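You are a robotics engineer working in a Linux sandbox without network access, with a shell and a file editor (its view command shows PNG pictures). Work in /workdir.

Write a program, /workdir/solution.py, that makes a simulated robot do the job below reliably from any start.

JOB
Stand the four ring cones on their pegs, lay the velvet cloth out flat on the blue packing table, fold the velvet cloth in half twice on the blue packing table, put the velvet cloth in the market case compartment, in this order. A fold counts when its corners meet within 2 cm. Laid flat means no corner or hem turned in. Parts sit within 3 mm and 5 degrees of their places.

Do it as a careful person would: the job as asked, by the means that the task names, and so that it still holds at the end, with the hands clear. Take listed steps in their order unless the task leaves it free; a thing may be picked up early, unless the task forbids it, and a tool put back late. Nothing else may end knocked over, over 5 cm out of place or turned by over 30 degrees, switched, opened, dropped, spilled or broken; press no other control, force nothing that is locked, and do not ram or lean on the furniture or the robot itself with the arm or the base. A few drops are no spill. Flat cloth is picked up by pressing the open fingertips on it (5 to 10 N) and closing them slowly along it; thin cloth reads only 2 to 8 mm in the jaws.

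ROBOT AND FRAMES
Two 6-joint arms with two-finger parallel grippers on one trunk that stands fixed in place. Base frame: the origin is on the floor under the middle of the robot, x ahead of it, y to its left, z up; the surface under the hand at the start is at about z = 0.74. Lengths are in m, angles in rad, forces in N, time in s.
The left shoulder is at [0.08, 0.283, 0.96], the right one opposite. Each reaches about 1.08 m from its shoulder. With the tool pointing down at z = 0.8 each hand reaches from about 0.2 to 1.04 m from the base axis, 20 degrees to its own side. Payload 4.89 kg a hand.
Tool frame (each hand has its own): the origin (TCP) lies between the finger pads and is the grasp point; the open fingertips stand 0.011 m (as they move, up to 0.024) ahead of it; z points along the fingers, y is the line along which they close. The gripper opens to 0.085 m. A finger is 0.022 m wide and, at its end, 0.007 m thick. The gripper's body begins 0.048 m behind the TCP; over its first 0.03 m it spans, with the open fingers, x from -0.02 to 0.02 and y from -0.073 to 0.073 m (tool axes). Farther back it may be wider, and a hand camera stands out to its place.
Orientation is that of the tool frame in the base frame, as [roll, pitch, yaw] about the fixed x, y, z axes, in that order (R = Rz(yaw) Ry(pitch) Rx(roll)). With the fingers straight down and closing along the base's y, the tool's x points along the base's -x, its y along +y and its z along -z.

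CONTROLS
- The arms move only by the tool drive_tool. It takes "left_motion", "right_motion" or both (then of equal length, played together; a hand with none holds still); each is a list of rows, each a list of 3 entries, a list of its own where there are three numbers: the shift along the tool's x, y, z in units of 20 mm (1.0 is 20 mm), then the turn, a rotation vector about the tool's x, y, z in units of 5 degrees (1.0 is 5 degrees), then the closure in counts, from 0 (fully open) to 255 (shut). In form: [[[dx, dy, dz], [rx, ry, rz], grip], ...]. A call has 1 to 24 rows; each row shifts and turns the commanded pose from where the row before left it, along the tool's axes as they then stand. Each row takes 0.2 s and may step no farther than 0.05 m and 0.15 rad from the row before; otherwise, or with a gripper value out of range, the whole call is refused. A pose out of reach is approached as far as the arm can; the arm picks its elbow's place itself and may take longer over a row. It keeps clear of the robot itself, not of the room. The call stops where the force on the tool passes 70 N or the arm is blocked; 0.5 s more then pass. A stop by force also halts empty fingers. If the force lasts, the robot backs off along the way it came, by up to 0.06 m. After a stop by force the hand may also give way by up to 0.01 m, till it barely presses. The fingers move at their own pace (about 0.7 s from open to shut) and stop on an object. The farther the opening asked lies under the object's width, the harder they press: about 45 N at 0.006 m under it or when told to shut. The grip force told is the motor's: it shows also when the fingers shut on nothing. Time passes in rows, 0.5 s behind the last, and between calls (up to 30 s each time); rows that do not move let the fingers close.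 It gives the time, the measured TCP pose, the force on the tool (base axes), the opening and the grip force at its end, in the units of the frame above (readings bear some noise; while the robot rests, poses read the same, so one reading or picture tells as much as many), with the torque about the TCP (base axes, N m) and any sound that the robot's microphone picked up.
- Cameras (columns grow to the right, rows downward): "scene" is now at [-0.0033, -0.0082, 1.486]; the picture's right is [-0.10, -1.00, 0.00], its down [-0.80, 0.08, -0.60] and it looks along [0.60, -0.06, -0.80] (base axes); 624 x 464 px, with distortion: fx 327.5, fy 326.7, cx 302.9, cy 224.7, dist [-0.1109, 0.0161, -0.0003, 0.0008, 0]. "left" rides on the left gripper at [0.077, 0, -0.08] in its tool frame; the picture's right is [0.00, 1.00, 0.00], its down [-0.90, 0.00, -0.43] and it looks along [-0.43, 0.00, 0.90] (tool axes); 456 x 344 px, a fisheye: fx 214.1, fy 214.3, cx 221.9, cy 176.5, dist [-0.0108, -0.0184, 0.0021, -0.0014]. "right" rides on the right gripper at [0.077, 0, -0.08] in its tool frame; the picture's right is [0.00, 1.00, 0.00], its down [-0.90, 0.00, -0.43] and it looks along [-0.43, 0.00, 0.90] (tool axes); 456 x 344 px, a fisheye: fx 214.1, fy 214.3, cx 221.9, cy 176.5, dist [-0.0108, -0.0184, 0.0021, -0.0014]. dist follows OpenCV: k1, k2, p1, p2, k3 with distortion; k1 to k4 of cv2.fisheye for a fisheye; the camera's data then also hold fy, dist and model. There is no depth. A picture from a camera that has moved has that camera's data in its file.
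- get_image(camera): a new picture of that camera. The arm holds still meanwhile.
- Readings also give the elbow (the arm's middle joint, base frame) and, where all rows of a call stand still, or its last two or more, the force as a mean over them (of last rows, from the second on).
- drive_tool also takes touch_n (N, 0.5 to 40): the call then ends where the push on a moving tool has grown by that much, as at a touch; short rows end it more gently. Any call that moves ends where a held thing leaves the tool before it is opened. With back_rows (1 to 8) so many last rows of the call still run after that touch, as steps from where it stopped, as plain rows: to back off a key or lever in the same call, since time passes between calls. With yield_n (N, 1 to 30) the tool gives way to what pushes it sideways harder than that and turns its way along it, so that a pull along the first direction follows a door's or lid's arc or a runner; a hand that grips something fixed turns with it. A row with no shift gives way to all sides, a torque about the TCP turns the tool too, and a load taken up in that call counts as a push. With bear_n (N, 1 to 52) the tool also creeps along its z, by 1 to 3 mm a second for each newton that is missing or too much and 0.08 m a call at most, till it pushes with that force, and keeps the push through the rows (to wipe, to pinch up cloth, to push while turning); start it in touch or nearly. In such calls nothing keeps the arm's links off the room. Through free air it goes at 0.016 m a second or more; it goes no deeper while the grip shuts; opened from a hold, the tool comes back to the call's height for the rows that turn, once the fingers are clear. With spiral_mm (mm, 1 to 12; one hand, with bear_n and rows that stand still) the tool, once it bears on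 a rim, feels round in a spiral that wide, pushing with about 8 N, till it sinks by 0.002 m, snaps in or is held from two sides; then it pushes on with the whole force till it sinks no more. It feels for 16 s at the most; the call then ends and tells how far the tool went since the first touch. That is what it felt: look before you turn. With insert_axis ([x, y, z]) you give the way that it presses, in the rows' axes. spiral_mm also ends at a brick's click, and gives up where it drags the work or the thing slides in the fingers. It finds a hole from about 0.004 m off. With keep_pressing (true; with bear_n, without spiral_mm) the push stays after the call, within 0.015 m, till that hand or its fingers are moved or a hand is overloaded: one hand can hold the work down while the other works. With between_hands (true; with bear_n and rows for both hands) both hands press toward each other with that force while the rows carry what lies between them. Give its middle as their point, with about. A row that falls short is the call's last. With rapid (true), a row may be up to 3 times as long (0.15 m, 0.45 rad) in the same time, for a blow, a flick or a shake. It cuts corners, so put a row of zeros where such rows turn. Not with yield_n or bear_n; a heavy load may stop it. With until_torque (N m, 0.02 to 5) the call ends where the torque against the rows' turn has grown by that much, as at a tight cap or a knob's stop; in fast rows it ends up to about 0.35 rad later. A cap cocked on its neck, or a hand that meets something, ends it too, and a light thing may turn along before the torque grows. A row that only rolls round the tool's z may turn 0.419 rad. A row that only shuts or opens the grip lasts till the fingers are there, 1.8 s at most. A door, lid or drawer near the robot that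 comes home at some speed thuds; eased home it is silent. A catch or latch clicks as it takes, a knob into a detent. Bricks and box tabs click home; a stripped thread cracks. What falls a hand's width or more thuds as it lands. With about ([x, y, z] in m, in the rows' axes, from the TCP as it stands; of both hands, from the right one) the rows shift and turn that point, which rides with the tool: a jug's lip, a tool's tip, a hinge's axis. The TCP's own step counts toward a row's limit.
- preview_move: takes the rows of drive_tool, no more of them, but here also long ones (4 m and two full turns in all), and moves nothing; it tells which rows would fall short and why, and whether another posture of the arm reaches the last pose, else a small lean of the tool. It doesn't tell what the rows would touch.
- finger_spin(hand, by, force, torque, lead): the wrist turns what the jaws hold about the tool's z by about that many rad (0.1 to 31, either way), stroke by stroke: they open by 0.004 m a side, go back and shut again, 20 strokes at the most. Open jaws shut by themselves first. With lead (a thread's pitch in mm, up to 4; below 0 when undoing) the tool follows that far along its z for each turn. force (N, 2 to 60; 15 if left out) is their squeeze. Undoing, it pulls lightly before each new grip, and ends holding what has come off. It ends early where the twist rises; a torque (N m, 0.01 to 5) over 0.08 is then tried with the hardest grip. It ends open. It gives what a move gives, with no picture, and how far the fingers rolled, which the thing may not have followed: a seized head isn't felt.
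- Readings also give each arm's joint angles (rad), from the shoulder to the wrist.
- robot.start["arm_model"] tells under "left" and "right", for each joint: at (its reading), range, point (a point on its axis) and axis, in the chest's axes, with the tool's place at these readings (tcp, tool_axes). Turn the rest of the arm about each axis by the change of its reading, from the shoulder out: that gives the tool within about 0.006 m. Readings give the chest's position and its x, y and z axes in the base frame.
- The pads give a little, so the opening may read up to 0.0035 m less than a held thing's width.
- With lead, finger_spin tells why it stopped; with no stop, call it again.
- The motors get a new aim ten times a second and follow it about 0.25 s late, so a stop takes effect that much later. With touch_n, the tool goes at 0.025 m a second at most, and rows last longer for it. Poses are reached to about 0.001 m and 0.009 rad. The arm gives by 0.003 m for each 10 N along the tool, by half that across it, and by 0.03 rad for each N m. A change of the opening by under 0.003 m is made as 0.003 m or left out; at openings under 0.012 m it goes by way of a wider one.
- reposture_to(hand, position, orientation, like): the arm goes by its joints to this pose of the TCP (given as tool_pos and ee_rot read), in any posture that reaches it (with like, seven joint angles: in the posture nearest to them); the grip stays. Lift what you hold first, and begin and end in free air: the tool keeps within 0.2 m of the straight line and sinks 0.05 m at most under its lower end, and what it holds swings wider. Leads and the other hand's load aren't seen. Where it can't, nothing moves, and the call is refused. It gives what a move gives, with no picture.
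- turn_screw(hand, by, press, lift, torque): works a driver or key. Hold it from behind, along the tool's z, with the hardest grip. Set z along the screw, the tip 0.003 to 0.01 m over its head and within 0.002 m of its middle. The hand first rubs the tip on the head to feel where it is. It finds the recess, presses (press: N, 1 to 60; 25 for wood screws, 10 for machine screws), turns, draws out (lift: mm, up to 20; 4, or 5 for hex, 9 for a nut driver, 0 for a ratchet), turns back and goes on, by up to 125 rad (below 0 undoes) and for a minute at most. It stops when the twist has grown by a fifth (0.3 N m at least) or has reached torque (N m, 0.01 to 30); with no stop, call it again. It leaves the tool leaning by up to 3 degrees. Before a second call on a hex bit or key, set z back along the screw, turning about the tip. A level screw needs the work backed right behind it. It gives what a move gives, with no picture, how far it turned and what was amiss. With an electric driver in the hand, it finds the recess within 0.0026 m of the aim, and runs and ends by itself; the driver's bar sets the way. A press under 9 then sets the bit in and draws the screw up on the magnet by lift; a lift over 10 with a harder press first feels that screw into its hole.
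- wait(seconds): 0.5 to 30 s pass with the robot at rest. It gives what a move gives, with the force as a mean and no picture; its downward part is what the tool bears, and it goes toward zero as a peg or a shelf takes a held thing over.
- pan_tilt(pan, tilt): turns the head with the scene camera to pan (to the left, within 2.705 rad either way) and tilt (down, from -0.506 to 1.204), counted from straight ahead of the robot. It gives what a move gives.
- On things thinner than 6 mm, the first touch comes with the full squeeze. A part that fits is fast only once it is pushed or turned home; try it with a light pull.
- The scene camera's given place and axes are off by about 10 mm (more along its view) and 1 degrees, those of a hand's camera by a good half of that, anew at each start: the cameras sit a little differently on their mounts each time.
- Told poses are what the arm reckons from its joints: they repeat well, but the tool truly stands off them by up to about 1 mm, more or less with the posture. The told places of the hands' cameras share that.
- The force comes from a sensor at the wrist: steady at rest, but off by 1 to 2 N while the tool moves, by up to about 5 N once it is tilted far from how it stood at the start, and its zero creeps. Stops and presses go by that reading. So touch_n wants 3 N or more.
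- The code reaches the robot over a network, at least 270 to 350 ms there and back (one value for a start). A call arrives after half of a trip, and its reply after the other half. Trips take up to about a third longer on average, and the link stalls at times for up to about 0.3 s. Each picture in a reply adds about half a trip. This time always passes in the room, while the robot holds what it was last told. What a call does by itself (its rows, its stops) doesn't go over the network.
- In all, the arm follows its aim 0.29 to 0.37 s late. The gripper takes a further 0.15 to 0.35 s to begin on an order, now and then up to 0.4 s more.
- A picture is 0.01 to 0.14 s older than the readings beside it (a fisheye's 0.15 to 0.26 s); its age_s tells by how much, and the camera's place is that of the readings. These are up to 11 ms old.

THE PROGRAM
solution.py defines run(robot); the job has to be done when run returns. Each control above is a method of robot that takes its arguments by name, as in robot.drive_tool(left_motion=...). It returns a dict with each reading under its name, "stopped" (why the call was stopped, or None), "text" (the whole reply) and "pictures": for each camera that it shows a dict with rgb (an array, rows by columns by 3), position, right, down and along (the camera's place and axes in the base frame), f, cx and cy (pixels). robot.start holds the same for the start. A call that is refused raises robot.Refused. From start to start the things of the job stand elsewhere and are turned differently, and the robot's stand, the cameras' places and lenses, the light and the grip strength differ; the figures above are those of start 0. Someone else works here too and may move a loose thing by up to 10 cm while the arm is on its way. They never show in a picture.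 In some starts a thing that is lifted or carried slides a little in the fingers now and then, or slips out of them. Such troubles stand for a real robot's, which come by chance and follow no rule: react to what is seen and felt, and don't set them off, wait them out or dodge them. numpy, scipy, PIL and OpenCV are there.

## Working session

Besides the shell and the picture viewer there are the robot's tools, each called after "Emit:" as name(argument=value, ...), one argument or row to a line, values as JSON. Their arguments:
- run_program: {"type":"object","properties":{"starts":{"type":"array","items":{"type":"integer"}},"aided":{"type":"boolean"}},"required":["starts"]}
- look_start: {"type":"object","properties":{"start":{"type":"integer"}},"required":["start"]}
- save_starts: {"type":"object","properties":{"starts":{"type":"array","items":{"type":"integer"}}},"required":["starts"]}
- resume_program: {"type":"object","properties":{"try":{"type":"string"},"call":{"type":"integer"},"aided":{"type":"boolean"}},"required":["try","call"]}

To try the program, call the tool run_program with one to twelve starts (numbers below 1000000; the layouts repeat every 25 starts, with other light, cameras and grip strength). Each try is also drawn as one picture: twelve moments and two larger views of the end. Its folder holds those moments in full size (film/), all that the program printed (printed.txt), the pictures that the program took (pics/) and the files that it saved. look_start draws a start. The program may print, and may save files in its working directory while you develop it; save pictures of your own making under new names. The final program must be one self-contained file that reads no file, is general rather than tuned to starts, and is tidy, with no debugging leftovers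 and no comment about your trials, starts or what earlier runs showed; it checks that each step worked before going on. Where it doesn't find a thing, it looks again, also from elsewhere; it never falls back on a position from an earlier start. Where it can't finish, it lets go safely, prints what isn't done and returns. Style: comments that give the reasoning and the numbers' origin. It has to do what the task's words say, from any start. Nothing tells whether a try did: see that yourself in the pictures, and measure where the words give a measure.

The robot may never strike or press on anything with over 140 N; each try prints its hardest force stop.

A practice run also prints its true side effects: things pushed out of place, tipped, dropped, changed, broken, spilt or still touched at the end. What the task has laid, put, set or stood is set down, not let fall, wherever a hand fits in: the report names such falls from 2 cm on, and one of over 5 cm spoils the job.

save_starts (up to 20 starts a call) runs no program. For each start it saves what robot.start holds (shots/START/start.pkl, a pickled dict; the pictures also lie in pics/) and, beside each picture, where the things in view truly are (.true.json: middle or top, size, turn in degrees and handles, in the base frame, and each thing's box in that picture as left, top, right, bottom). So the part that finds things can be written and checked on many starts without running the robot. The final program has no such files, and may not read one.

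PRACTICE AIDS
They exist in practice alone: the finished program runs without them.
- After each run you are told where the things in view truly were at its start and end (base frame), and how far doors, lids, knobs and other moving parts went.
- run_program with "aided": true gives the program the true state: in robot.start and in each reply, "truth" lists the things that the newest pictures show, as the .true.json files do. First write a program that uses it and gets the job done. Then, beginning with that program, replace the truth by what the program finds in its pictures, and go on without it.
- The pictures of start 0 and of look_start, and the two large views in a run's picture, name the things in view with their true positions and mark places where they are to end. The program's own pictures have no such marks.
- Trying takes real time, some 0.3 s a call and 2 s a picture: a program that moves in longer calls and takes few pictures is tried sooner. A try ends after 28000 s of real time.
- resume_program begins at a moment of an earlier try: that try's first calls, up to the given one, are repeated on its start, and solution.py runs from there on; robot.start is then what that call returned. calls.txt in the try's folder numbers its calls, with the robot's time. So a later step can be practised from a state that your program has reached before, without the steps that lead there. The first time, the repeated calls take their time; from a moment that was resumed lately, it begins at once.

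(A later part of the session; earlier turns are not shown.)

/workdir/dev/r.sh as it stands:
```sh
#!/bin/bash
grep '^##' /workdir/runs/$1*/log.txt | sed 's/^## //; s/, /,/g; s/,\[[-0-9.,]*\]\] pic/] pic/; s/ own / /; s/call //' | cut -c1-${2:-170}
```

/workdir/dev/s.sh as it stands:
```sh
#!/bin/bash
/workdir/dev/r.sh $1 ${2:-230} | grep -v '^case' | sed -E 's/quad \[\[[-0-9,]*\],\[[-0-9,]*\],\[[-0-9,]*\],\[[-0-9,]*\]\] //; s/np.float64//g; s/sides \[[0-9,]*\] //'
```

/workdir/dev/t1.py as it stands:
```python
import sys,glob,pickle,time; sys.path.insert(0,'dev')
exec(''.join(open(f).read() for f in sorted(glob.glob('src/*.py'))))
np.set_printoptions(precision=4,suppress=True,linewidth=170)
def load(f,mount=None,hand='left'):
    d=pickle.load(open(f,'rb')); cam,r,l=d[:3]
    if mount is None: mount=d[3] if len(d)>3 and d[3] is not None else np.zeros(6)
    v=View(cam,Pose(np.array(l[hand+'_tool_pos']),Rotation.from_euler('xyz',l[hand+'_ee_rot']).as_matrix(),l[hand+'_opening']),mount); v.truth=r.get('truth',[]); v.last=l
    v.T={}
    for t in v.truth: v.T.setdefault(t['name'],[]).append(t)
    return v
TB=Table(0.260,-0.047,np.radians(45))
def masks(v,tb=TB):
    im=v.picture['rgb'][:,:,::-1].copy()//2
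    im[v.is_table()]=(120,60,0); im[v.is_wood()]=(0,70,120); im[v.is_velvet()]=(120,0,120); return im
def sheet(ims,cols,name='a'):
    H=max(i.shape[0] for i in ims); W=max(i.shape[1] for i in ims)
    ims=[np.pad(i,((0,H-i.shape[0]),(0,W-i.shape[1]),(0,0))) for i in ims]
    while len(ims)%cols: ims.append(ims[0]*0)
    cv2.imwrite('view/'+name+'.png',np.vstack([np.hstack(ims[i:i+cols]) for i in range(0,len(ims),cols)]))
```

Emit:
run_program(
  starts=[12,13,14,15,16,17,18,19,20,21,22,23],
  aided=true,
)

```text
start 12: the program ran to its end; ended at 627 s after 261 calls; force stops 0; side effects: none; picture: runs/053_start12/film.png
truly, at the start (base frame, m): market case middle [0.628, 0.128, 0.756], turned -134.0 degrees; ring cone middle [0.841, 0.082, 0.786], turned 159.0 degrees; ring cone middle [0.818, 0.023, 0.786], turned 159.0 degrees; ring cone middle [0.796, -0.037, 0.786], turned 159.0 degrees; ring cone middle [0.773, -0.097, 0.786], turned 159.0 degrees; velvet cloth middle [0.949, 0.301, 0.755], its own corners [[0.97, 0.364, 0.741], [0.883, 0.323, 0.741], [0.879, 0.163, 0.741], [1.029, 0.34, 0.741]], 35% lying open; blue packing table top [0.902, 0.23, 0.74], turned 135.0 degrees; market case compartment top [0.602, 0.1, 0.746], turned -134.0 degrees; grey cone board middle [0.807, -0.007, 0.743], turned -111.0 degrees
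truly, at the end (base frame, m): market case middle [0.626, 0.131, 0.756], turned -131.0 degrees; ring cone middle [0.633, 0.256, 0.786], turned -180.0 degrees; ring cone middle [0.672, 0.221, 0.786], turned 130.0 degrees; ring cone middle [0.71, 0.187, 0.786], turned 139.0 degrees; ring cone middle [0.749, 0.153, 0.786], turned 170.0 degrees; velvet cloth middle [0.599, 0.104, 0.751], its own corners [[0.504, 0.11, 0.757], [0.499, 0.112, 0.747], [0.496, 0.11, 0.75], [0.505, 0.109, 0.752]], 27% lying open; blue packing table top [0.902, 0.23, 0.74], turned 135.0 degrees; market case compartment top [0.6, 0.102, 0.746], turned -131.0 degrees; grey cone board middle [0.807, -0.007, 0.743], turned -111.0 degrees
The cones are on their pegs, and the cloth lies folded twice in the compartment.

start 13: the program ran to its end; ended at 743 s after 307 calls; force stops 0; side effects: none; picture: runs/053_start13/film.png
truly, at the start (base frame, m): market case middle [0.635, 0.139, 0.756], turned -129.0 degrees; ring cone middle [0.876, 0.061, 0.786], turned 123.0 degrees; ring cone middle [0.822, 0.026, 0.786], turned 123.0 degrees; ring cone middle [0.768, -0.009, 0.786], turned 123.0 degrees; ring cone middle [0.715, -0.044, 0.786], turned 123.0 degrees; velvet cloth middle [0.949, 0.301, 0.755], its own corners [[0.97, 0.364, 0.741], [0.883, 0.323, 0.741], [0.879, 0.163, 0.741], [1.029, 0.34, 0.741]], 35% lying open; blue packing table top [0.902, 0.23, 0.74], turned 135.0 degrees; market case compartment top [0.61, 0.109, 0.746], turned -129.0 degrees; grey cone board middle [0.795, 0.008, 0.743], turned -147.0 degrees
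truly, at the end (base frame, m): market case middle [0.635, 0.144, 0.756], turned -126.0 degrees; ring cone middle [0.631, 0.27, 0.786], turned -95.0 degrees; ring cone middle [0.672, 0.238, 0.786], turned -99.0 degrees; ring cone middle [0.714, 0.207, 0.786], turned 135.0 degrees; ring cone middle [0.756, 0.177, 0.786], turned 135.0 degrees; velvet cloth middle [0.609, 0.116, 0.751], its own corners [[0.514, 0.109, 0.754], [0.509, 0.118, 0.747], [0.508, 0.117, 0.748], [0.516, 0.112, 0.751]], 26% lying open; blue packing table top [0.902, 0.23, 0.74], turned 135.0 degrees; market case compartment top [0.612, 0.113, 0.746], turned -126.0 degrees; grey cone board middle [0.797, 0.007, 0.743], turned -145.0 degrees
cones, trying again: something slipped from the fingers
The cones are on their pegs, and the cloth lies folded twice in the compartment.

start 14: the program ran to its end; ended at 643 s after 270 calls; force stops 0; side effects: none; picture: runs/053_start14/film.png
truly, at the start (base frame, m): market case middle [0.647, 0.14, 0.756], turned -130.0 degrees; ring cone middle [0.842, 0.095, 0.786], turned 144.0 degrees; ring cone middle [0.804, 0.043, 0.786], turned 144.0 degrees; ring cone middle [0.766, -0.008, 0.786], turned 144.0 degrees; ring cone middle [0.728, -0.06, 0.786], turned 144.0 degrees; velvet cloth middle [0.949, 0.301, 0.755], its own corners [[0.97, 0.364, 0.741], [0.883, 0.323, 0.741], [0.879, 0.163, 0.741], [1.029, 0.34, 0.741]], 35% lying open; blue packing table top [0.902, 0.23, 0.74], turned 135.0 degrees; market case compartment top [0.622, 0.11, 0.746], turned -130.0 degrees; grey cone board middle [0.785, 0.018, 0.743], turned -126.0 degrees
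truly, at the end (base frame, m): market case middle [0.643, 0.141, 0.756], turned -130.0 degrees; ring cone middle [0.645, 0.266, 0.786], turned -176.0 degrees; ring cone middle [0.685, 0.233, 0.786], turned 143.0 degrees; ring cone middle [0.725, 0.2, 0.786], turned 143.0 degrees; ring cone middle [0.765, 0.167, 0.786], turned 153.0 degrees; velvet cloth middle [0.615, 0.116, 0.751], its own corners [[0.519, 0.117, 0.759], [0.514, 0.119, 0.747], [0.512, 0.118, 0.751], [0.52, 0.118, 0.753]], 27% lying open; blue packing table top [0.902, 0.23, 0.74], turned 135.0 degrees; market case compartment top [0.618, 0.111, 0.746], turned -130.0 degrees; grey cone board middle [0.786, 0.015, 0.743], turned -127.0 degrees
The cones are on their pegs, and the cloth lies folded twice in the compartment.

start 15: the program ran to its end; ended at 629 s after 267 calls; force stops 0; side effects: none; picture: runs/053_start15/film.png
truly, at the start (base frame, m): market case middle [0.617, 0.128, 0.756], turned -138.0 degrees; ring cone middle [0.822, 0.076, 0.786], turned 161.0 degrees; ring cone middle [0.801, 0.016, 0.786], turned 161.0 degrees; ring cone middle [0.78, -0.045, 0.786], turned 161.0 degrees; ring cone middle [0.759, -0.105, 0.786], turned 161.0 degrees; velvet cloth middle [0.949, 0.301, 0.755], its own corners [[0.97, 0.364, 0.741], [0.883, 0.323, 0.741], [0.879, 0.163, 0.741], [1.029, 0.34, 0.741]], 35% lying open; blue packing table top [0.902, 0.23, 0.74], turned 135.0 degrees; market case compartment top [0.588, 0.102, 0.746], turned -138.0 degrees; grey cone board middle [0.791, -0.015, 0.743], turned -109.0 degrees
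truly, at the end (base frame, m): market case middle [0.607, 0.134, 0.756], turned -135.0 degrees; ring cone middle [0.62, 0.259, 0.786], turned 174.0 degrees; ring cone middle [0.657, 0.223, 0.786], turned 134.0 degrees; ring cone middle [0.694, 0.186, 0.786], turned 134.0 degrees; ring cone middle [0.731, 0.149, 0.786], turned 163.0 degrees; velvet cloth middle [0.578, 0.111, 0.751], its own corners [[0.485, 0.121, 0.753], [0.475, 0.122, 0.747], [0.474, 0.12, 0.748], [0.486, 0.122, 0.751]], 26% lying open; blue packing table top [0.902, 0.23, 0.74], turned 135.0 degrees; market case compartment top [0.579, 0.107, 0.746], turned -135.0 degrees; grey cone board middle [0.799, -0.019, 0.743], turned -108.0 degrees
The cones are on their pegs, and the cloth lies folded twice in the compartment.

start 16: the program ran to its end; ended at 692 s after 288 calls; force stops 0; side effects: none; picture: runs/053_start16/film.png
truly, at the start (base frame, m): market case middle [0.638, 0.148, 0.756], turned -136.0 degrees; ring cone middle [0.89, 0.094, 0.786], turned 133.0 degrees; ring cone middle [0.843, 0.051, 0.786], turned 133.0 degrees; ring cone middle [0.796, 0.007, 0.786], turned 133.0 degrees; ring cone middle [0.749, -0.036, 0.786], turned 133.0 degrees; velvet cloth middle [0.949, 0.301, 0.755], its own corners [[0.97, 0.364, 0.741], [0.883, 0.323, 0.741], [0.879, 0.163, 0.741], [1.029, 0.34, 0.741]], 35% lying open; blue packing table top [0.902, 0.23, 0.74], turned 135.0 degrees; market case compartment top [0.61, 0.121, 0.746], turned -136.0 degrees; grey cone board middle [0.82, 0.029, 0.743], turned -137.0 degrees
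truly, at the end (base frame, m): market case middle [0.633, 0.152, 0.756], turned -136.0 degrees; ring cone middle [0.648, 0.277, 0.786], turned 173.0 degrees; ring cone middle [0.685, 0.239, 0.786], turned 133.0 degrees; ring cone middle [0.721, 0.202, 0.786], turned 133.0 degrees; ring cone middle [0.758, 0.165, 0.786], turned 132.0 degrees; velvet cloth middle [0.602, 0.132, 0.756], its own corners [[0.521, 0.145, 0.752], [0.505, 0.156, 0.747], [0.499, 0.149, 0.747], [0.526, 0.147, 0.75]], 25% lying open; blue packing table top [0.902, 0.23, 0.74], turned 135.0 degrees; market case compartment top [0.605, 0.125, 0.746], turned -136.0 degrees; grey cone board middle [0.82, 0.029, 0.743], turned -137.0 degrees
cloth, trying again: something slipped from the fingers
The cones are on their pegs, and the cloth lies folded twice in the compartment.

start 17: the program ran to its end; ended at 708 s after 287 calls; force stops 0; side effects: none; picture: runs/053_start17/film.png
truly, at the start (base frame, m): market case middle [0.627, 0.116, 0.756], turned -134.0 degrees; ring cone middle [0.833, 0.08, 0.786], turned 132.0 degrees; ring cone middle [0.785, 0.037, 0.786], turned 132.0 degrees; ring cone middle [0.737, -0.006, 0.786], turned 132.0 degrees; ring cone middle [0.689, -0.048, 0.786], turned 132.0 degrees; velvet cloth middle [0.949, 0.301, 0.755], its own corners [[0.97, 0.364, 0.741], [0.883, 0.323, 0.741], [0.879, 0.163, 0.741], [1.029, 0.34, 0.741]], 35% lying open; blue packing table top [0.902, 0.23, 0.74], turned 135.0 degrees; market case compartment top [0.6, 0.088, 0.746], turned -134.0 degrees; grey cone board middle [0.761, 0.016, 0.743], turned -138.0 degrees
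truly, at the end (base frame, m): market case middle [0.625, 0.125, 0.756], turned -132.0 degrees; ring cone middle [0.632, 0.25, 0.786], turned 175.0 degrees; ring cone middle [0.67, 0.215, 0.786], turned -136.0 degrees; ring cone middle [0.709, 0.181, 0.786], turned -136.0 degrees; ring cone middle [0.748, 0.146, 0.786], turned 143.0 degrees; velvet cloth middle [0.604, 0.094, 0.751], its own corners [[0.524, 0.093, 0.758], [0.499, 0.105, 0.747], [0.496, 0.098, 0.747], [0.514, 0.098, 0.755]], 28% lying open; blue packing table top [0.902, 0.23, 0.74], turned 135.0 degrees; market case compartment top [0.599, 0.096, 0.746], turned -132.0 degrees; grey cone board middle [0.761, 0.015, 0.743], turned -137.0 degrees
The cones are on their pegs, and the cloth lies folded twice in the compartment.

start 18: the program ran to its end; ended at 631 s after 260 calls; force stops 0; side effects: none; picture: runs/053_start18/film.png
truly, at the start (base frame, m): market case middle [0.634, 0.156, 0.756], turned -136.0 degrees; ring cone middle [0.892, 0.071, 0.786], turned 136.0 degrees; ring cone middle [0.848, 0.024, 0.786], turned 136.0 degrees; ring cone middle [0.804, -0.022, 0.786], turned 136.0 degrees; ring cone middle [0.76, -0.068, 0.786], turned 136.0 degrees; velvet cloth middle [0.949, 0.301, 0.755], its own corners [[0.97, 0.364, 0.741], [0.883, 0.323, 0.741], [0.879, 0.163, 0.741], [1.029, 0.34, 0.741]], 35% lying open; blue packing table top [0.902, 0.23, 0.74], turned 135.0 degrees; market case compartment top [0.606, 0.129, 0.746], turned -136.0 degrees; grey cone board middle [0.826, 0.001, 0.743], turned -134.0 degrees
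truly, at the end (base frame, m): market case middle [0.633, 0.161, 0.756], turned -134.0 degrees; ring cone middle [0.644, 0.285, 0.786], turned 175.0 degrees; ring cone middle [0.682, 0.249, 0.786], turned -132.0 degrees; ring cone middle [0.719, 0.213, 0.786], turned -132.0 degrees; ring cone middle [0.757, 0.177, 0.786], turned 138.0 degrees; velvet cloth middle [0.603, 0.139, 0.751], its own corners [[0.511, 0.143, 0.752], [0.5, 0.149, 0.747], [0.499, 0.146, 0.748], [0.51, 0.145, 0.75]], 27% lying open; blue packing table top [0.902, 0.23, 0.74], turned 135.0 degrees; market case compartment top [0.606, 0.132, 0.746], turned -134.0 degrees; grey cone board middle [0.826, 0.001, 0.743], turned -134.0 degrees
The cones are on their pegs, and the cloth lies folded twice in the compartment.

start 19: the program ran to its end; ended at 1691 s after 656 calls; force stops 0; side effects: none; picture: runs/053_start19/film.png
truly, at the start (base frame, m): market case middle [0.603, 0.124, 0.756], turned -134.0 degrees; ring cone middle [0.882, 0.034, 0.786], turned 110.0 degrees; ring cone middle [0.822, 0.012, 0.786], turned 110.0 degrees; ring cone middle [0.762, -0.011, 0.786], turned 110.0 degrees; ring cone middle [0.702, -0.033, 0.786], turned 110.0 degrees; velvet cloth middle [0.949, 0.301, 0.755], its own corners [[0.97, 0.364, 0.741], [0.883, 0.323, 0.741], [0.879, 0.163, 0.741], [1.029, 0.34, 0.741]], 35% lying open; blue packing table top [0.902, 0.23, 0.74], turned 135.0 degrees; market case compartment top [0.576, 0.096, 0.746], turned -134.0 degrees; grey cone board middle [0.792, 0.001, 0.743], turned -160.0 degrees
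truly, at the end (base frame, m): market case middle [0.6, 0.124, 0.756], turned -132.0 degrees; ring cone middle [0.723, 0.145, 0.786], turned 112.0 degrees; ring cone middle [0.684, 0.179, 0.786], turned 62.0 degrees; ring cone middle [0.607, 0.249, 0.786], turned -108.0 degrees; ring cone middle [0.646, 0.214, 0.786], turned 72.0 degrees; velvet cloth middle [0.572, 0.1, 0.751], its own corners [[0.484, 0.101, 0.766], [0.473, 0.105, 0.75], [0.472, 0.103, 0.752], [0.479, 0.102, 0.753]], 26% lying open; blue packing table top [0.902, 0.23, 0.74], turned 135.0 degrees; market case compartment top [0.574, 0.095, 0.746], turned -132.0 degrees; grey cone board middle [0.793, 0.0, 0.743], turned -166.0 degrees
cloth, trying again: something slipped from the fingers
cloth, trying again: the cloth didn't hang open
cloth, trying again: the cloth didn't hang open
The cones are on their pegs, and the cloth lies folded twice in the compartment.

start 20: the program ran to its end; ended at 603 s after 260 calls; force stops 0; side effects: none; picture: runs/053_start20/film.png
truly, at the start (base frame, m): market case middle [0.608, 0.112, 0.756], turned -135.0 degrees; ring cone middle [0.876, 0.095, 0.786], turned 160.0 degrees; ring cone middle [0.854, 0.035, 0.786], turned 160.0 degrees; ring cone middle [0.832, -0.025, 0.786], turned 160.0 degrees; ring cone middle [0.81, -0.085, 0.786], turned 160.0 degrees; velvet cloth middle [0.949, 0.301, 0.755], its own corners [[0.97, 0.364, 0.741], [0.883, 0.323, 0.741], [0.879, 0.163, 0.741], [1.029, 0.34, 0.741]], 35% lying open; blue packing table top [0.902, 0.23, 0.74], turned 135.0 degrees; market case compartment top [0.58, 0.084, 0.746], turned -135.0 degrees
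truly, at the end (base frame, m): market case middle [0.61, 0.121, 0.756], turned -133.0 degrees; ring cone middle [0.62, 0.246, 0.786], turned 172.0 degrees; ring cone middle [0.658, 0.21, 0.786], turned 152.0 degrees; ring cone middle [0.734, 0.14, 0.786], turned 162.0 degrees; ring cone middle [0.696, 0.175, 0.786], turned 122.0 degrees; velvet cloth middle [0.583, 0.096, 0.751], its own corners [[0.489, 0.103, 0.756], [0.481, 0.103, 0.747], [0.479, 0.102, 0.748], [0.489, 0.104, 0.751]], 26% lying open; blue packing table top [0.902, 0.23, 0.74], turned 135.0 degrees; market case compartment top [0.584, 0.092, 0.746], turned -133.0 degrees; grey cone board middle [0.843, 0.005, 0.743], turned -110.0 degrees
The cones are on their pegs, and the cloth lies folded twice in the compartment.

start 21: the program ran to its end; ended at 592 s after 254 calls; force stops 0; side effects: none; picture: runs/053_start21/film.png
truly, at the start (base frame, m): market case middle [0.664, 0.152, 0.756], turned -135.0 degrees; ring cone middle [0.881, 0.067, 0.786], turned 159.0 degrees; ring cone middle [0.858, 0.007, 0.786], turned 159.0 degrees; ring cone middle [0.835, -0.053, 0.786], turned 159.0 degrees; ring cone middle [0.812, -0.113, 0.786], turned 159.0 degrees; velvet cloth middle [0.949, 0.301, 0.755], its own corners [[0.97, 0.364, 0.741], [0.883, 0.323, 0.741], [0.879, 0.163, 0.741], [1.029, 0.34, 0.741]], 35% lying open; blue packing table top [0.902, 0.23, 0.74], turned 135.0 degrees; market case compartment top [0.636, 0.125, 0.746], turned -135.0 degrees; grey cone board middle [0.846, -0.023, 0.743], turned -111.0 degrees
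truly, at the end (base frame, m): market case middle [0.661, 0.151, 0.756], turned -134.0 degrees; ring cone middle [0.674, 0.276, 0.786], turned 170.0 degrees; ring cone middle [0.711, 0.239, 0.786], turned 130.0 degrees; ring cone middle [0.785, 0.168, 0.786], turned 160.0 degrees; ring cone middle [0.748, 0.204, 0.786], turned -120.0 degrees; velvet cloth middle [0.632, 0.123, 0.751], its own corners [[0.537, 0.133, 0.755], [0.534, 0.138, 0.747], [0.53, 0.135, 0.748], [0.537, 0.134, 0.75]], 25% lying open; blue packing table top [0.902, 0.23, 0.74], turned 135.0 degrees; market case compartment top [0.634, 0.123, 0.746], turned -134.0 degrees
The cones are on their pegs, and the cloth lies folded twice in the compartment.

start 22: the program ran to its end; ended at 592 s after 254 calls; force stops 0; side effects: none; picture: runs/053_start22/film.png
truly, at the start (base frame, m): market case middle [0.617, 0.123, 0.756], turned -133.0 degrees; ring cone middle [0.825, 0.072, 0.786], turned 154.0 degrees; ring cone middle [0.797, 0.015, 0.786], turned 154.0 degrees; ring cone middle [0.769, -0.043, 0.786], turned 154.0 degrees; ring cone middle [0.741, -0.1, 0.786], turned 154.0 degrees; velvet cloth middle [0.949, 0.301, 0.755], its own corners [[0.97, 0.364, 0.741], [0.883, 0.323, 0.741], [0.879, 0.163, 0.741], [1.029, 0.34, 0.741]], 35% lying open; blue packing table top [0.902, 0.23, 0.74], turned 135.0 degrees; market case compartment top [0.59, 0.094, 0.746], turned -133.0 degrees; grey cone board middle [0.783, -0.014, 0.743], turned -116.0 degrees
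truly, at the end (base frame, m): market case middle [0.617, 0.124, 0.756], turned -131.0 degrees; ring cone middle [0.623, 0.249, 0.786], turned -175.0 degrees; ring cone middle [0.662, 0.215, 0.786], turned 135.0 degrees; ring cone middle [0.701, 0.181, 0.786], turned 135.0 degrees; ring cone middle [0.74, 0.146, 0.786], turned 165.0 degrees; velvet cloth middle [0.589, 0.099, 0.752], its own corners [[0.495, 0.101, 0.754], [0.49, 0.108, 0.747], [0.487, 0.106, 0.748], [0.494, 0.103, 0.75]], 25% lying open; blue packing table top [0.902, 0.23, 0.74], turned 135.0 degrees; market case compartment top [0.591, 0.095, 0.746], turned -131.0 degrees; grey cone board middle [0.783, -0.014, 0.743], turned -116.0 degrees
The cones are on their pegs, and the cloth lies folded twice in the compartment.

start 23: the program ran to its end; ended at 1661 s after 745 calls; force stops 0; side effects: none; picture: runs/053_start23/film.png
truly, at the start (base frame, m): market case middle [0.654, 0.142, 0.756], turned -136.0 degrees; ring cone middle [0.857, 0.074, 0.786], turned 127.0 degrees; ring cone middle [0.806, 0.036, 0.786], turned 127.0 degrees; ring cone middle [0.754, -0.003, 0.786], turned 127.0 degrees; ring cone middle [0.703, -0.041, 0.786], turned 127.0 degrees; velvet cloth middle [0.949, 0.301, 0.755], its own corners [[0.97, 0.364, 0.741], [0.883, 0.323, 0.741], [0.879, 0.163, 0.741], [1.029, 0.34, 0.741]], 35% lying open; blue packing table top [0.902, 0.23, 0.74], turned 135.0 degrees; market case compartment top [0.626, 0.115, 0.746], turned -136.0 degrees; grey cone board middle [0.78, 0.017, 0.743], turned -143.0 degrees
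truly, at the end (base frame, m): market case middle [0.744, 0.259, 0.756], turned -158.0 degrees; ring cone middle [0.806, 0.368, 0.786], turned 167.0 degrees; ring cone middle [0.668, 0.236, 0.761], turned -78.0 degrees; ring cone middle [0.665, 0.164, 0.761], turned 7.0 degrees; ring cone middle [0.711, 0.331, 0.761], turned -69.0 degrees; velvet cloth middle [0.951, 0.302, 0.756], its own corners [[0.97, 0.364, 0.741], [0.883, 0.323, 0.741], [0.909, 0.167, 0.741], [1.029, 0.34, 0.741]], 31% lying open; blue packing table top [0.902, 0.23, 0.74], turned 135.0 degrees; market case compartment top [0.707, 0.245, 0.746], turned -158.0 degrees; grey cone board middle [0.782, 0.019, 0.743], turned -143.0 degrees
cones, trying again: something slipped from the fingers
cones, trying again: a cone is no longer where it was
cones, trying again: a cone is no longer where it was
cones, trying again: a cone is no longer where it was
cones, trying again: the jaws didn't get round a cone
cones, trying again: the jaws didn't get round a cone
cones, trying again: something slipped from the fingers
cones, trying again: a cone is no longer where it was
cones, trying again: a cone is no longer where it was
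solution.py:1068: RuntimeWarning: invalid value encountered in arccos
  lean = np.arccos(min(1.0, -z[2]))
cones, trying again: the jaws didn't get round a cone
cones, trying again: the jaws didn't get round a cone
cones, trying again: a cone is no longer where it was
cones, trying again: a cone is no longer where it was
cones, trying again: the jaws didn't get round a cone
cones, trying again: something slipped from the fingers
cones, trying again: a cone is no longer where it was
cones, trying again: a cone is no longer where it was
cones, trying again: a cone is no longer where it was
Stopped, because not all cones are on their pegs. Not done or not confirmed: cones on their pegs; cloth laid flat; cloth folded twice; cloth in the compartment
```

```bash
cd /workdir; for s in 12 13 14 15 16 17 18 19 20 21 22; do echo "== $s: $(grep -E '^## (first_fold|second_fold|stow|tidy)' runs/053_start$s/log.txt | sed -E 's/^## (...)[a-z_]* call ([0-9]+).*top ([0-9.]+) /\1@\2 \3 /; s/GAP3d //; s/level/l/' | tr '\n' '|')"; done; dev/s.sh 053_start23 130 | head -90
```

```text
== 12: fir@186 0.75 GAPS [8.0, 12.0]|sec@211 0.763 13 l 8|sto@241 0.773 11 l 9|tid@252 0.773 11 l 9|tid@256 0.773 11 l 9|
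== 13: fir@217 0.757 GAPS [7.0, 19.0]|sec@242 0.766 25 l 19|sto@278 0.773 12 l 11|tid@296 0.773 12 l 10|tid@302 0.773 12 l 10|
== 14: fir@188 0.75 GAPS [7.0, 9.0]|sec@213 0.762 13 l 4|sto@241 0.774 13 l 8|tid@259 0.774 13 l 8|tid@265 0.774 13 l 8|
== 15: fir@190 0.75 GAPS [3.0, 9.0]|sec@215 0.762 13 l 12|sto@243 0.772 13 l 12|tid@256 0.772 13 l 12|tid@262 0.772 13 l 12|
== 16: fir@183 0.755 GAPS [13.0, 16.0]|sec@240 0.764 25 l 25|sto@268 0.777 26 l 26|tid@279 0.777 27 l 27|tid@283 0.777 27 l 27|
== 17: fir@197 0.759 GAPS [9.0, 32.0]|sec@222 0.776 40 l 32|sto@258 0.771 30 l 27|tid@276 0.771 30 l 28|tid@282 0.771 30 l 28|
== 18: fir@187 0.754 GAPS [3.0, 11.0]|sec@212 0.763 9 l 8|sto@240 0.773 13 l 13|tid@251 0.773 13 l 13|tid@255 0.773 13 l 13|
== 19: fir@206 0.752 GAPS [8.0, 12.0]|sec@255 0.775 112 l 112|sto@291 0.783 112 l 111|fir@572 0.753 GAPS [4.0, 13.0]|sec@597 0.761 18 l 9|sto@627 0.772 20 l 12|tid@645 0.772 20 l 12|tid@651 0.772 20 l 12|
== 20: fir@187 0.752 GAPS [3.0, 13.0]|sec@212 0.762 14 l 9|sto@240 0.773 13 l 9|tid@251 0.773 13 l 10|tid@255 0.773 13 l 10|
== 21: fir@181 0.752 GAPS [7.0, 11.0]|sec@206 0.762 14 l 6|sto@234 0.772 11 l 8|tid@245 0.772 10 l 7|tid@249 0.772 10 l 7|
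== 22: fir@181 0.753 GAPS [6.0, 10.0]|sec@206 0.763 11 l 5|sto@234 0.775 12 l 9|tid@245 0.774 11 l 9|tid@249 0.774 11 l 9|
survey 0 [([-6.8,2.3,0.0],0,0),([-1.9,3.6,0.0],0,0),([-0.6,3.0,0.0],0,0),([-0.2,1.5,0.0],0,0)] pic 7
take 0.03 w 0.046 o 0.0295 lean 0 z 0.042 22
seat True [ 1.2 -1.  -0.4] 30
survey 1 [([-0.3,1.4,0.0],0,0),([-0.6,2.3,0.0],0,0),([-0.4,1.6,0.0],0,0)] pic 11
take 0.03 w 0.046 o 0.03 lean 0 z 0.042 43
seat True [ 0.2 -0.2  0.5] 50
survey 0 [([-1.1,2.9,0.0],0,0),([-0.2,1.6,0.0],0,0)] pic 15
take 0.03 w 0.046 o 0.03 lean 0 z 0.042 64
seat False [ 1.8 -2.5 26.1] 80
cones,trying again: something slipped from the fingers
survey 0 [([-0.3,0.9,0.0],0,0),([-2.3,0.3,0.0],0,0),([-2.3,1.5,0.0],0,0)] pic 19
take 0.03 w 0.046 o 0.0295 lean 0 z 0.042 96
seat True [-3.9 -3.2 26.1] 104
survey 0 [([0.0,1.3,0.0],0,0),([-3.7,3.3,30.2],59,90)] pic 23
cones,trying again: a cone is no longer where it was
survey 1 [([0.5,1.6,0.0],0,0),([-3.0,2.6,18.4],83,90)] pic 28
cones,trying again: a cone is no longer where it was
survey 1 [([-3.3,2.1,17.2],80,90),([0.4,1.4,0.0],0,0),([-2.7,0.7,0.0],0,0)] pic 33
take 0.03 w 0.046 o 0.0295 lean 0 z 0.042 142
seat True [ 0.1  0.6 -0.8] 149
survey 0 [([0.2,1.2,0.0],0,0),([161.7,114.8,0.0],0,0)] pic 37
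cones,trying again: a cone is no longer where it was
survey 1 [([0.3,1.5,0.0],0,0),([-1.5,1.2,0.0],0,0),([161.9,115.2,0.0],0,0)] pic 40
take 0.03 w 0.046 o 0.0295 lean 0 z 0.042 170
seat True [ 0.2 -1.4  0.6] 178
survey 1 [([0.7,1.3,0.0],0,0),([-2.1,1.4,0.0],0,0),([162.0,115.2,0.0],0,0)] pic 44
take 0.03 w 0.038 o 0.03 lean 0 z 0.042 190
seat True [ 0.2 -0.6  2.5] 197
survey 1 [([0.1,1.2,0.0],0,0),([-2.3,1.6,0.0],0,0),([161.3,115.2,0.0],0,0)] pic 48
take 0.03 w 0.038 o 0.03 lean 0 z 0.042 209
seat True [-0.2 -0.1  0.3] 216
survey 1 [([0.4,1.3,0.0],0,0),([161.3,115.5,0.0],0,0)] pic 52
close ([161.0,118.4,-3.9],11,0) pic 55
cones,trying again: the jaws didn't get round a cone
survey 2 [([0.0,1.1,0.0],0,0),([-3.8,2.5,24.4],103,90)] pic 57
close ([-2.3,1.2,5.4],96,90) pic 60
cones,trying again: the jaws didn't get round a cone
survey 0 [([0.1,1.4,0.0],0,0),([-1.4,0.3,0.0],0,0),([160.9,115.3,0.0],0,0)] pic 62
take 0.03 w 0.046 o 0.0295 lean 0 z 0.042 265
seat True [-1.4 -4.5 26.9] 273
survey 1 [([-1.8,-0.1,0.0],90,90),([0.4,0.2,0.0],0,0),([164.3,119.2,0.0],0,0)] pic 66
close ([-1.9,0.1,5.4],86,90) pic 69
cones,trying again: something slipped from the fingers
survey 1 [([-0.8,-0.5,1.0],90,101),([-0.1,0.2,0.0],0,0),([154.2,134.5,-6.0],0,0)] pic 71
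cones,trying again: a cone is no longer where it was
survey 1 [([-0.4,-0.0,0.0],90,90),([-0.6,-1.5,1.0],90,101),([-0.1,0.8,0.0],0,0)] pic 76
cones,trying again: a cone is no longer where it was
survey 1 [([-0.5,-1.2,1.0],90,101),([0.4,0.6,0.0],0,0),([156.3,132.2,-6.0],0,0)] pic 81
close ([-0.7,-1.4,1.0],90,101) pic 84
cones,trying again: the jaws didn't get round a cone
survey 0 [([0.1,0.7,0.0],0,0),([155.2,133.1,-6.0],0,0)] pic 86
close ([136.2,120.4,-31.0],90,0) pic 89
cones,trying again: the jaws didn't get round a cone
survey 0 [([-0.5,0.0,0.0],0,0),([160.5,123.5,0.0],0,0)] pic 91
take 0.03 w 0.046 o 0.0295 lean 0 z 0.042 370
seat True [-4.6 -2.8 30.4] 378
survey 0 [([160.8,-119.7,25.0],0,90),([-7.5,1.8,40.6],62,91),([-4.0,1.4,9.2],89,76),([-1.8,1.2,0.0],0,0)] pic 95
take 0.03 w 0.038 o 0.03 lean 0 z 0.042 390
seat True [ 0.9 -2.7  4.4] 398
survey 1 [([-3.4,2.4,21.5],101,90),([-3.7,1.7,11.6],89,76),([-0.0,0.6,0.0],90,90)] pic 99
close ([-0.2,-0.6,-0.1],71,76) pic 102
take 0.024 w 0.033 o 0.0223 lean 29 z 0.044 416
stood up; 420
survey 1 [([-5.6,3.7,25.5],77,90),([-0.5,-0.1,0.0],90,90),([-2.7,1.2,0.0],0,0)] pic 104
cones,trying again: a cone is no longer where it was
survey 1 [([-4.9,4.0,33.0],65,90),([-0.3,-0.3,0.0],90,90),([-2.6,1.1,0.0],0,0)] pic 109
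close ([-2.7,1.7,0.0],0,0) pic 112
take 0.03 w 0.046 o 0.03 lean 0 z 0.042 450
seat True [ 0.1  0.4 -0.2] 457
survey 2 [([-5.3,2.6,23.3],97,90),([-0.0,0.7,0.0],90,90)] pic 116
close ([-0.1,-0.7,0.0],90,90) pic 119
take 0.03 w 0.046 o 0.0295 lean 0 z 0.033 474
stood up; 478
survey 1 [([-1.4,4.9,9.7],92,90),([-2.1,1.3,0.0],0,0),([165.7,-116.0,19.0],0,90)] pic 121
take 0.03 w 0.038 o 0.03 lean 0 z 0.042 488
seat True [ 0.2 -0.3  2.1] 495
survey 0 [([165.9,-116.1,19.0],0,90),([159.0,-127.3,21.5],41,90)] pic 125
cones,trying again: a cone is no longer where it was
survey 0 [([165.8,-116.0,19.0],0,90)] pic 130
close ([145.9,-130.6,-6.0],90,90) pic 133
cones,trying again: the jaws didn't get round a cone
survey 2 [([-0.9,1.0,0.0],90,90),([166.2,-116.7,25.0],0,90)] pic 135
close ([-1.4,1.0,0.0],90,90) pic 138
take 0.03 w 0.046 o 0.03 lean 36 z 0.034 547
cones,trying again: something slipped from the fingers
survey 1 [([-0.2,-0.1,0.0],90,90),([153.0,-106.6,25.0],0,90)] pic 140
close ([-1.0,0.4,0.0],90,90) pic 143
take 0.03 w 0.046 o 0.0295 lean 0 z 0.033 566
stood up; 570
survey 1 [([-2.4,1.3,0.0],0,0),([59.5,-211.3,0.0],0,0)] pic 145
```

```bash
cd /workdir; sed -n '/^class View/,/^class Frame/p;/^Cone = /,/^class Cloth/p' src/b_see.py | head -330
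```

```text
class View:
    """One picture of the left hand's fisheye, with the camera's place and the colours in it.

    Colours are taken relative to the table's blue in the same picture, which cancels exposure and
    colour cast. `red` and `blue` are then log(R/G) and log(B/G); they read 0 and 0 on the table,
    0.17 and -0.13 on the board, 0.22 and -0.25 on a cone, 0.49 and -0.52 on the case, and
    0.4 to 1 and -0.1 to 0.3 on the velvet."""

    def __init__(self, picture, hand, mount):
        self.picture, self.hand = picture, hand
        self.place(mount)
        rgb = picture["rgb"].astype(np.float32)
        logs = np.log(cv2.GaussianBlur(rgb, (0, 0), 0.8) + 2)
        lit = cv2.GaussianBlur(rgb, (0, 0), 1.5).mean(2) > 30
        blueness = cv2.GaussianBlur(logs[..., 2] - logs[..., 0], (0, 0), 1.5)
        table = np.median(logs[lit & (blueness > np.percentile(blueness[lit], 92) - 0.15)], axis=0)
        logs -= table
        self.red, self.blue = logs[..., 0] - logs[..., 1], logs[..., 2] - logs[..., 1]
        self.bright = logs[..., 1]
        self.rgb = rgb / np.exp(table)
        self.open = self.unhidden(rgb)

    def place(self, mount):
        """mount: how far the camera sits off its told place (shift, rotation vector; own axes)."""
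        told = np.column_stack([self.picture[axis] for axis in ("right", "down", "along")])
        self.eye = np.array(self.picture["position"]) + told @ mount[:3]
        self.axes = told @ turn(mount[3:])

    def unhidden(self, rgb):
        """The pixels inside the lens's circle that the hand itself doesn't cover."""
        count, parts = cv2.connectedComponents((cv2.GaussianBlur(rgb, (0, 0), 1.5).max(2) < 16).astype(np.uint8))
        corners = parts[[0, 0, -1, -1], [0, -1, 0, -1]]
        hidden = np.isin(parts, corners[corners > 0]).astype(np.uint8)
        for middle, half in hand_boxes(self.hand.width)[:5]:
            outline = self.pixels(self.hand.p + (middle + half * BOX_CORNERS) @ self.hand.R.T)
            cv2.fillConvexPoly(hidden, cv2.convexHull(outline.astype(np.int32)), 1)
        return cv2.dilate(hidden, np.ones((13, 13), np.uint8)) == 0

    def pixels(self, points):
        c, k = self.picture, self.picture["dist"]
        x, y, z = np.moveaxis((points - self.eye) @ self.axes, -1, 0)
        r = np.hypot(x, y) + 1e-12
        t = np.minimum(np.arctan2(r, z), 1.5)       # the lens's polynomial folds back farther out
        scale = t * (1 + t**2 * (k[0] + t**2 * (k[1] + t**2 * (k[2] + t**2 * k[3])))) / r
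        return np.stack([c["f"] * x * scale + c["cx"], c["fy"] * y * scale + c["cy"]], -1)

    def ground(self, pixels, z):
        """Where the rays of these pixels meet the level z."""
        c, k = self.picture, self.picture["dist"]
        a, b = (pixels[..., 0] - c["cx"]) / c["f"], (pixels[..., 1] - c["cy"]) / c["fy"]
        t = r = np.hypot(a, b) + 1e-12
        for _ in range(6):
            t = np.minimum(r / (1 + t**2 * (k[0] + t**2 * (k[1] + t**2 * (k[2] + t**2 * k[3])))), 1.5)
        ray = np.stack([a / r * np.sin(t), b / r * np.sin(t), np.cos(t)], -1) @ self.axes.T
        return self.eye + ray * ((z - self.eye[2]) / np.minimum(ray[..., 2], -1e-3))[..., None]

    def read(self, field, pixels):
        return map_coordinates(field.astype(np.float32), [pixels[..., 1], pixels[..., 0]], order=1)

    def at(self, field, points):
        return self.read(field, self.pixels(points))

    def shows(self, table, margin):
        """The pixels whose rays end on the table, at least `margin` inside its blue field."""
        grid = np.stack(np.meshgrid(*map(np.arange, self.open.shape[::-1])), -1)
        return self.open & table.covers(self.ground(grid, TOP), margin)

    def is_table(self):
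        paler = np.clip(self.bright, 0, 0.3) / 3        # the top's sheen washes its blue out
        return self.open & (np.abs(self.red) < 0.1 + paler) & (np.abs(self.blue) < 0.08 + paler / 2)

    def is_wood(self):
        return self.open & (self.red > 0.33) & (self.blue < -0.33)

    def is_velvet(self):
        return self.open & (self.red + self.blue > 0.22) & (self.red > 0.25)

    def snap(self, field, points, outward, reach):
        """For points near an edge: the pixels where `field` falls most steeply on the way outward,
        and that way's direction in the picture."""
        start = self.pixels(points)
        along = self.pixels(points + np.cross(UP, outward) * 1e-3) - start
        normal = along[:, ::-1] * [1, -1] / np.linalg.norm(along, axis=1)[:, None]
        normal *= np.sign(np.sum(normal * (self.pixels(points + outward * 1e-3) - start), axis=1))[:, None]
        steps = np.arange(-reach - 3, reach + 3.01, 0.25)
        profile = self.read(field, start[:, None] + steps[:, None] * normal[:, None])
        slope = gaussian_filter1d(profile, 3.0, axis=1, order=1)
        offset = steps[12 + np.argmin(slope[:, 12:-12], axis=1)]
        return start + offset[:, None] * normal, normal


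class Frame:
Cone = namedtuple("Cone", "foot axis")


def cone_circles(cone):
    side = unit(np.cross(cone.axis, [1.0, 0.0, 0.0] if abs(cone.axis[2]) > 0.9 else UP))
    angles = np.linspace(0, 2 * np.pi, 20, endpoint=False)[:, None]
    ring = np.cos(angles) * side + np.sin(angles) * np.cross(cone.axis, side)
    return cone.foot + CONE_PROFILE[:, :1, None] * cone.axis + CONE_PROFILE[:, 1:, None] * ring


class ConeFinder:
    """Fits the cones' outline, in any attitude, to the ivory patches of one or more pictures."""
    ZOOM = 3        # outlines are drawn this much finer than the pixels

    def __init__(self, views, table):
        self.views, self.table, self.votes = views, table, []
        for view in views:
            # Ivory is yellower than the board and the table's sheen, and less red than the wood.
            ivory = (np.clip((-0.15 - view.blue) / 0.06, 0, 1) * np.clip((0.41 - view.red) / 0.08, 0, 1)
                     * np.clip((view.red - 0.05) / 0.1, 0, 1))
            gold = (view.blue < -0.4) & (view.red - 0.2 < -0.3 * view.blue)
            # The table's edging and the wall are ivory as well, so only the blue field votes.
            vote = ((2 * ivory - 1) * (view.shows(table, 0.008) & ~gold)).astype(np.float32)
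            self.votes.append(cv2.resize(vote, None, fx=self.ZOOM, fy=self.ZOOM, interpolation=cv2.INTER_LINEAR))

    def outline(self, view, vote, cone):
        """The part of the votes round the cone's outline, and that outline as a mask on it."""
        circles = (view.pixels(cone_circles(cone)) + 0.5) * self.ZOOM - 0.5
        low = np.clip(circles.min((0, 1)).astype(int), 0, None)
        high = np.clip(circles.max((0, 1)).astype(int) + 2, 0, None)
        patch = vote[low[1]:high[1], low[0]:high[0]]
        mask = np.zeros(patch.shape, np.uint8)
        if mask.size:
            for pair in zip(circles, circles[1:]):
                cv2.fillConvexPoly(mask, cv2.convexHull(((np.vstack(pair) - low) * 16).astype(np.int32)), 1, shift=4)
        return patch, mask > 0

    def support(self, cone):
        """Mean vote inside the outlines, and the ivory that they cover (cm2 in a picture)."""
        total = area = covered = 0.0
        for view, vote in zip(self.views, self.votes):
            patch, mask = self.outline(view, vote, cone)
            total, area = total + patch[mask].sum(), area + np.count_nonzero(patch[mask])
            covered += patch[mask].sum() * (100 * (view.eye[2] - TOP) / view.picture["f"] / self.ZOOM) ** 2
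        return total / max(area, 1), covered / len(self.views)

    def covered(self, cone):
        return self.support(cone)[1]

    def refine(self, make, start, steps):
        def cost(x):
            cone = make(start + x * steps)
            sunk = max(0.0, TOP - cone_circles(cone)[..., 2].min())
            return 500 * sunk - self.covered(cone)

        simplex = np.vstack([np.zeros(len(steps)), np.eye(len(steps))])
        best = minimize(cost, simplex[0], method="Nelder-Mead",
                        options=dict(initial_simplex=simplex, xatol=0.03, fatol=0.01)).x
        return make(start + best * steps)

    def upright(self, foot):
        return self.refine(lambda v: Cone(at_height(v, foot[2]), UP), foot[:2], np.full(2, 0.004))

    def lying(self, middle):
        """The best fit of a cone that lies flat with its thick part near `middle`."""
        def make(v):
            return Cone(at_height(v, z) - 0.018 * level(v[2]), level(v[2]))

        z = self.stands_on(middle, 0.15) + CONE_RADIUS
        starts = sorted((np.r_[middle[:2], heading] for heading in np.radians(np.arange(0, 360, 20))),
                        key=lambda v: -self.covered(make(v)))
        return max((self.refine(make, start, np.array([0.006, 0.006, 0.2]))
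                    for start in starts[:3] + [starts[0] + [0, 0, np.pi]]), key=self.covered)

    def free(self, cone):
        """Refit in all five freedoms, turning about the middle of the thick part."""
        def make(v):
            axis = unit(cone.axis + v[3] * side + v[4] * np.cross(cone.axis, side))
            return Cone(v[:3] - 0.02 * axis, axis)

        side = unit(cone_circles(cone)[0, 0] - cone.foot)
        return self.refine(make, np.r_[cone.foot + 0.02 * cone.axis, 0, 0], np.array([0.004] * 3 + [0.2] * 2))

    def claim(self, cone):
        for view, vote in zip(self.views, self.votes):
            patch, mask = self.outline(view, vote, cone)
            if mask.size:
                patch[cv2.dilate(mask.astype(np.uint8), np.ones((9, 9))) > 0] = 0

    def stands_on(self, foot, least_blue=0.3):
        """Board and case floor are equally high; the bare table shows as blue round the foot."""
        ring = foot + 0.023 * np.array([level(a) for a in np.linspace(0, 2 * np.pi, 24, endpoint=False)])
        blue = np.mean([view.at(view.is_table(), ring) for view in self.views])
        return TOP if blue > least_blue else TOP + BOARD_HEIGHT

    def seated(self, peg):
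        cone = self.upright(peg)
        if np.linalg.norm(cone.foot - peg) > 0.0045 or self.support(cone)[0] < 0.55:
            return False
        self.claim(cone)
        return True

    def fit(self, middle, least_tilt, *guesses):
        """The cone whose thick part is near `middle`: upright, unless a tilted one fits clearly better."""
        standing = self.upright(at_height(middle, TOP + BOARD_HEIGHT))
        standing = self.upright(at_height(standing.foot, self.stands_on(standing.foot)))
        lying = self.lying(middle)
        tipped = max(map(self.free, guesses + (standing, self.free(lying))), key=self.covered)
        # With its further freedoms the free fit always does a little better.
        if self.covered(tipped) < 1.05 * self.covered(lying):
            tipped = lying
        better = self.covered(tipped) > (1 + least_tilt / 4) * self.covered(standing)
        return tipped if better and tipped.axis[2] < np.cos(least_tilt) else standing

    def loose(self, most):
        """Up to `most` cones that aren't claimed yet, starting from the thickest ivory patches."""
        cones = []
        for view, vote in zip(self.views, self.votes):
            tried = np.ones(vote.shape, np.uint8)
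            for _ in range(most + 4):
                depth = cv2.distanceTransform((vote > 0).astype(np.uint8) * tried, cv2.DIST_L2, 3)
                _, thickness, _, pixel = cv2.minMaxLoc(depth)
                if len(cones) == most or thickness < 3 * self.ZOOM:
                    break
                cv2.circle(tried, pixel, int(1.5 * thickness), 0, -1)
                # A cone that leans by less than 30 degrees rights itself unless something holds it.
                cone = self.fit(view.ground(np.array(pixel) / self.ZOOM, TOP + 0.02), np.radians(30))
                mean, covered = self.support(cone)
                if mean > 0.5 and covered > 3:      # from straight above a cone covers 7 cm2
                    cones.append(cone)
                    self.claim(cone)
        return cones


Corner = namedtuple("Corner", "point inward angle")


class Cloth:
```

```bash
cd /workdir && cat dev/raw.py dev/t7.py; grep -n "^class \|^def \|^[A-Z_a-z]* = " src/b_see.py
```

```text
# raw.py cols scale x0,y0,x1,y1 run/pNN ...
import sys,os; sys.path.insert(0,'dev')
from t1 import *
ims=[]; b=eval(sys.argv[3])
for f in sys.argv[4:]:
    im=pickle.load(open('runs/'+f+'.pkl','rb'))[0]['rgb'][b[1]:b[3],b[0]:b[2],::-1]
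    im=cv2.resize((255*(im/255.)**0.7).astype(np.uint8),None,fx=float(sys.argv[2]),fy=float(sys.argv[2]),interpolation=cv2.INTER_CUBIC); cv2.putText(im,f.replace('start',''),(3,12),0,0.4,(0,255,255),1); ims.append(im)
sheet(ims,int(sys.argv[1]),os.environ.get('NAME','a'))
import sys,re; sys.path.insert(0,'dev')
from t1 import *
def flat(f,c):
    out=[]
    for z in (TOP+CONE_RADIUS,TOP+CONE_RADIUS+BOARD_HEIGHT):
        m=c.foot+0.02*c.axis
        out.append(f.refine(lambda v:Cone(at_height(v,z)-0.02*level(v[2]),level(v[2])),np.r_[m[:2],heading_of(c.axis)],np.array([0.004,0.004,0.2])))
    return out
for run in sys.argv[1:]:
  for d in sorted(glob.glob('runs/%s*'%run)):
    pics=[int(x) for x in re.findall(r'## close .*pic (\d+)',open(d+'/log.txt').read())]
    for n in (pics if len(pics)<6 else pics[::3]):
        vs=[load('%s/p%02d.pkl'%(d,k)) for k in (n-2,n-1)]
        mid=(vs[0].eye+vs[1].eye)/2
        cs=vs[-1].T['ring cone']; t=min(cs,key=lambda t:np.linalg.norm((np.array(t['centre'])-mid+0.02*TB.y)[:2]))
        f=ConeFinder(vs,TB)
        for o in cs:
            if o is not t and o['tilt']<5: f.claim(Cone(np.array(o['centre'])-0.04*UP,UP))
        c=f.fit(at_height(t['centre'],TOP+0.02),np.radians(10))
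        e=lambda c:np.round((c.foot+0.04*c.axis-t['centre'])*1000).astype(int).tolist()
        s=f.support(c)[1]
        print(d[5:],n,'tilt',t['tilt'],'z',round(t['centre'][2]-TOP,3),'free',e(c),round(np.degrees(np.arccos(c.axis[2]))),*[(e(q),round(float(f.support(q)[1]/s),3)) for q in []])
4:class View:
95:class Frame:
114:class Chart:
139:class Table(Frame):
152:def find_table(view):
173:def fit_edges(views, samples, field, trusted, start, mount=None):
208:def warmth(view):
213:def fit_table(views, table):
227:def find_case(view, table, heading=None):
247:def fit_case(views, case, mount=None, agreeing=35):
267:def peg_places(case):
272:def find_board(view, table):
284:Cone = namedtuple("Cone", "foot axis")
287:def cone_circles(cone):
294:class ConeFinder:
418:Corner = namedtuple("Corner", "point inward angle")
421:class Cloth:
509:def find_cloth(view, table, z):
```

```bash
cd /workdir && grep -E '^## (case|survey)' runs/053_start23/log.txt | head -16 | cut -c1-170; python3 dev/raw.py 3 1.6 90,40,350,260 053_start23/p09 053_start23/p13 053_start23/p17 053_start23/p21 053_start23/p26 053_start23/p31
```

```text
## case [0.6526 0.1427 0.7687] table [ 0.2596 -0.0475  0.7885] mount [-0.0002  0.0044  0.002   0.0009  0.0074 -0.0002] pic 5
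## case err [-1.4354  0.7274] 0.0
## case [0.6524 0.1429 0.7684] table [ 0.2596 -0.0475  0.7885] mount [-0.0002  0.0044  0.002   0.0009  0.0074 -0.0002] pic 6
## case err [-1.5995  0.8872] 0.0
## survey 0 [([-6.8, 2.3, 0.0], 0, 0), ([-1.9, 3.6, 0.0], 0, 0), ([-0.6, 3.0, 0.0], 0, 0), ([-0.2, 1.5, 0.0], 0, 0)] pic 7
## case [0.6512 0.1436 0.776 ] table [ 0.2596 -0.0475  0.7885] mount [-0.0002  0.0044  0.002   0.0009  0.0074 -0.0002] pic 10
## case err [-1.7855  0.57  ] 0.5
## survey 1 [([-0.3, 1.4, 0.0], 0, 0), ([-0.6, 2.3, 0.0], 0, 0), ([-0.4, 1.6, 0.0], 0, 0)] pic 11
## case [0.6503 0.1443 0.7797] table [ 0.2596 -0.0475  0.7885] mount [-0.0002  0.0044  0.002   0.0009  0.0074 -0.0002] pic 14
## case err [-1.6984  0.3386] 0.7
## survey 0 [([-1.1, 2.9, 0.0], 0, 0), ([-0.2, 1.6, 0.0], 0, 0)] pic 15
## case [0.6721 0.1681 0.6825] table [ 0.2596 -0.0475  0.7885] mount [-0.0002  0.0044  0.002   0.0009  0.0074 -0.0002] pic 18
## case err [-1.8523  1.1419] 0.1
## survey 0 [([-0.3, 0.9, 0.0], 0, 0), ([-2.3, 0.3, 0.0], 0, 0), ([-2.3, 1.5, 0.0], 0, 0)] pic 19
## case [0.6916 0.1942 0.604 ] table [ 0.2596 -0.0475  0.7885] mount [-0.0002  0.0044  0.002   0.0009  0.0074 -0.0002] pic 22
## case err [-1.4389  0.2491] 0.6
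```

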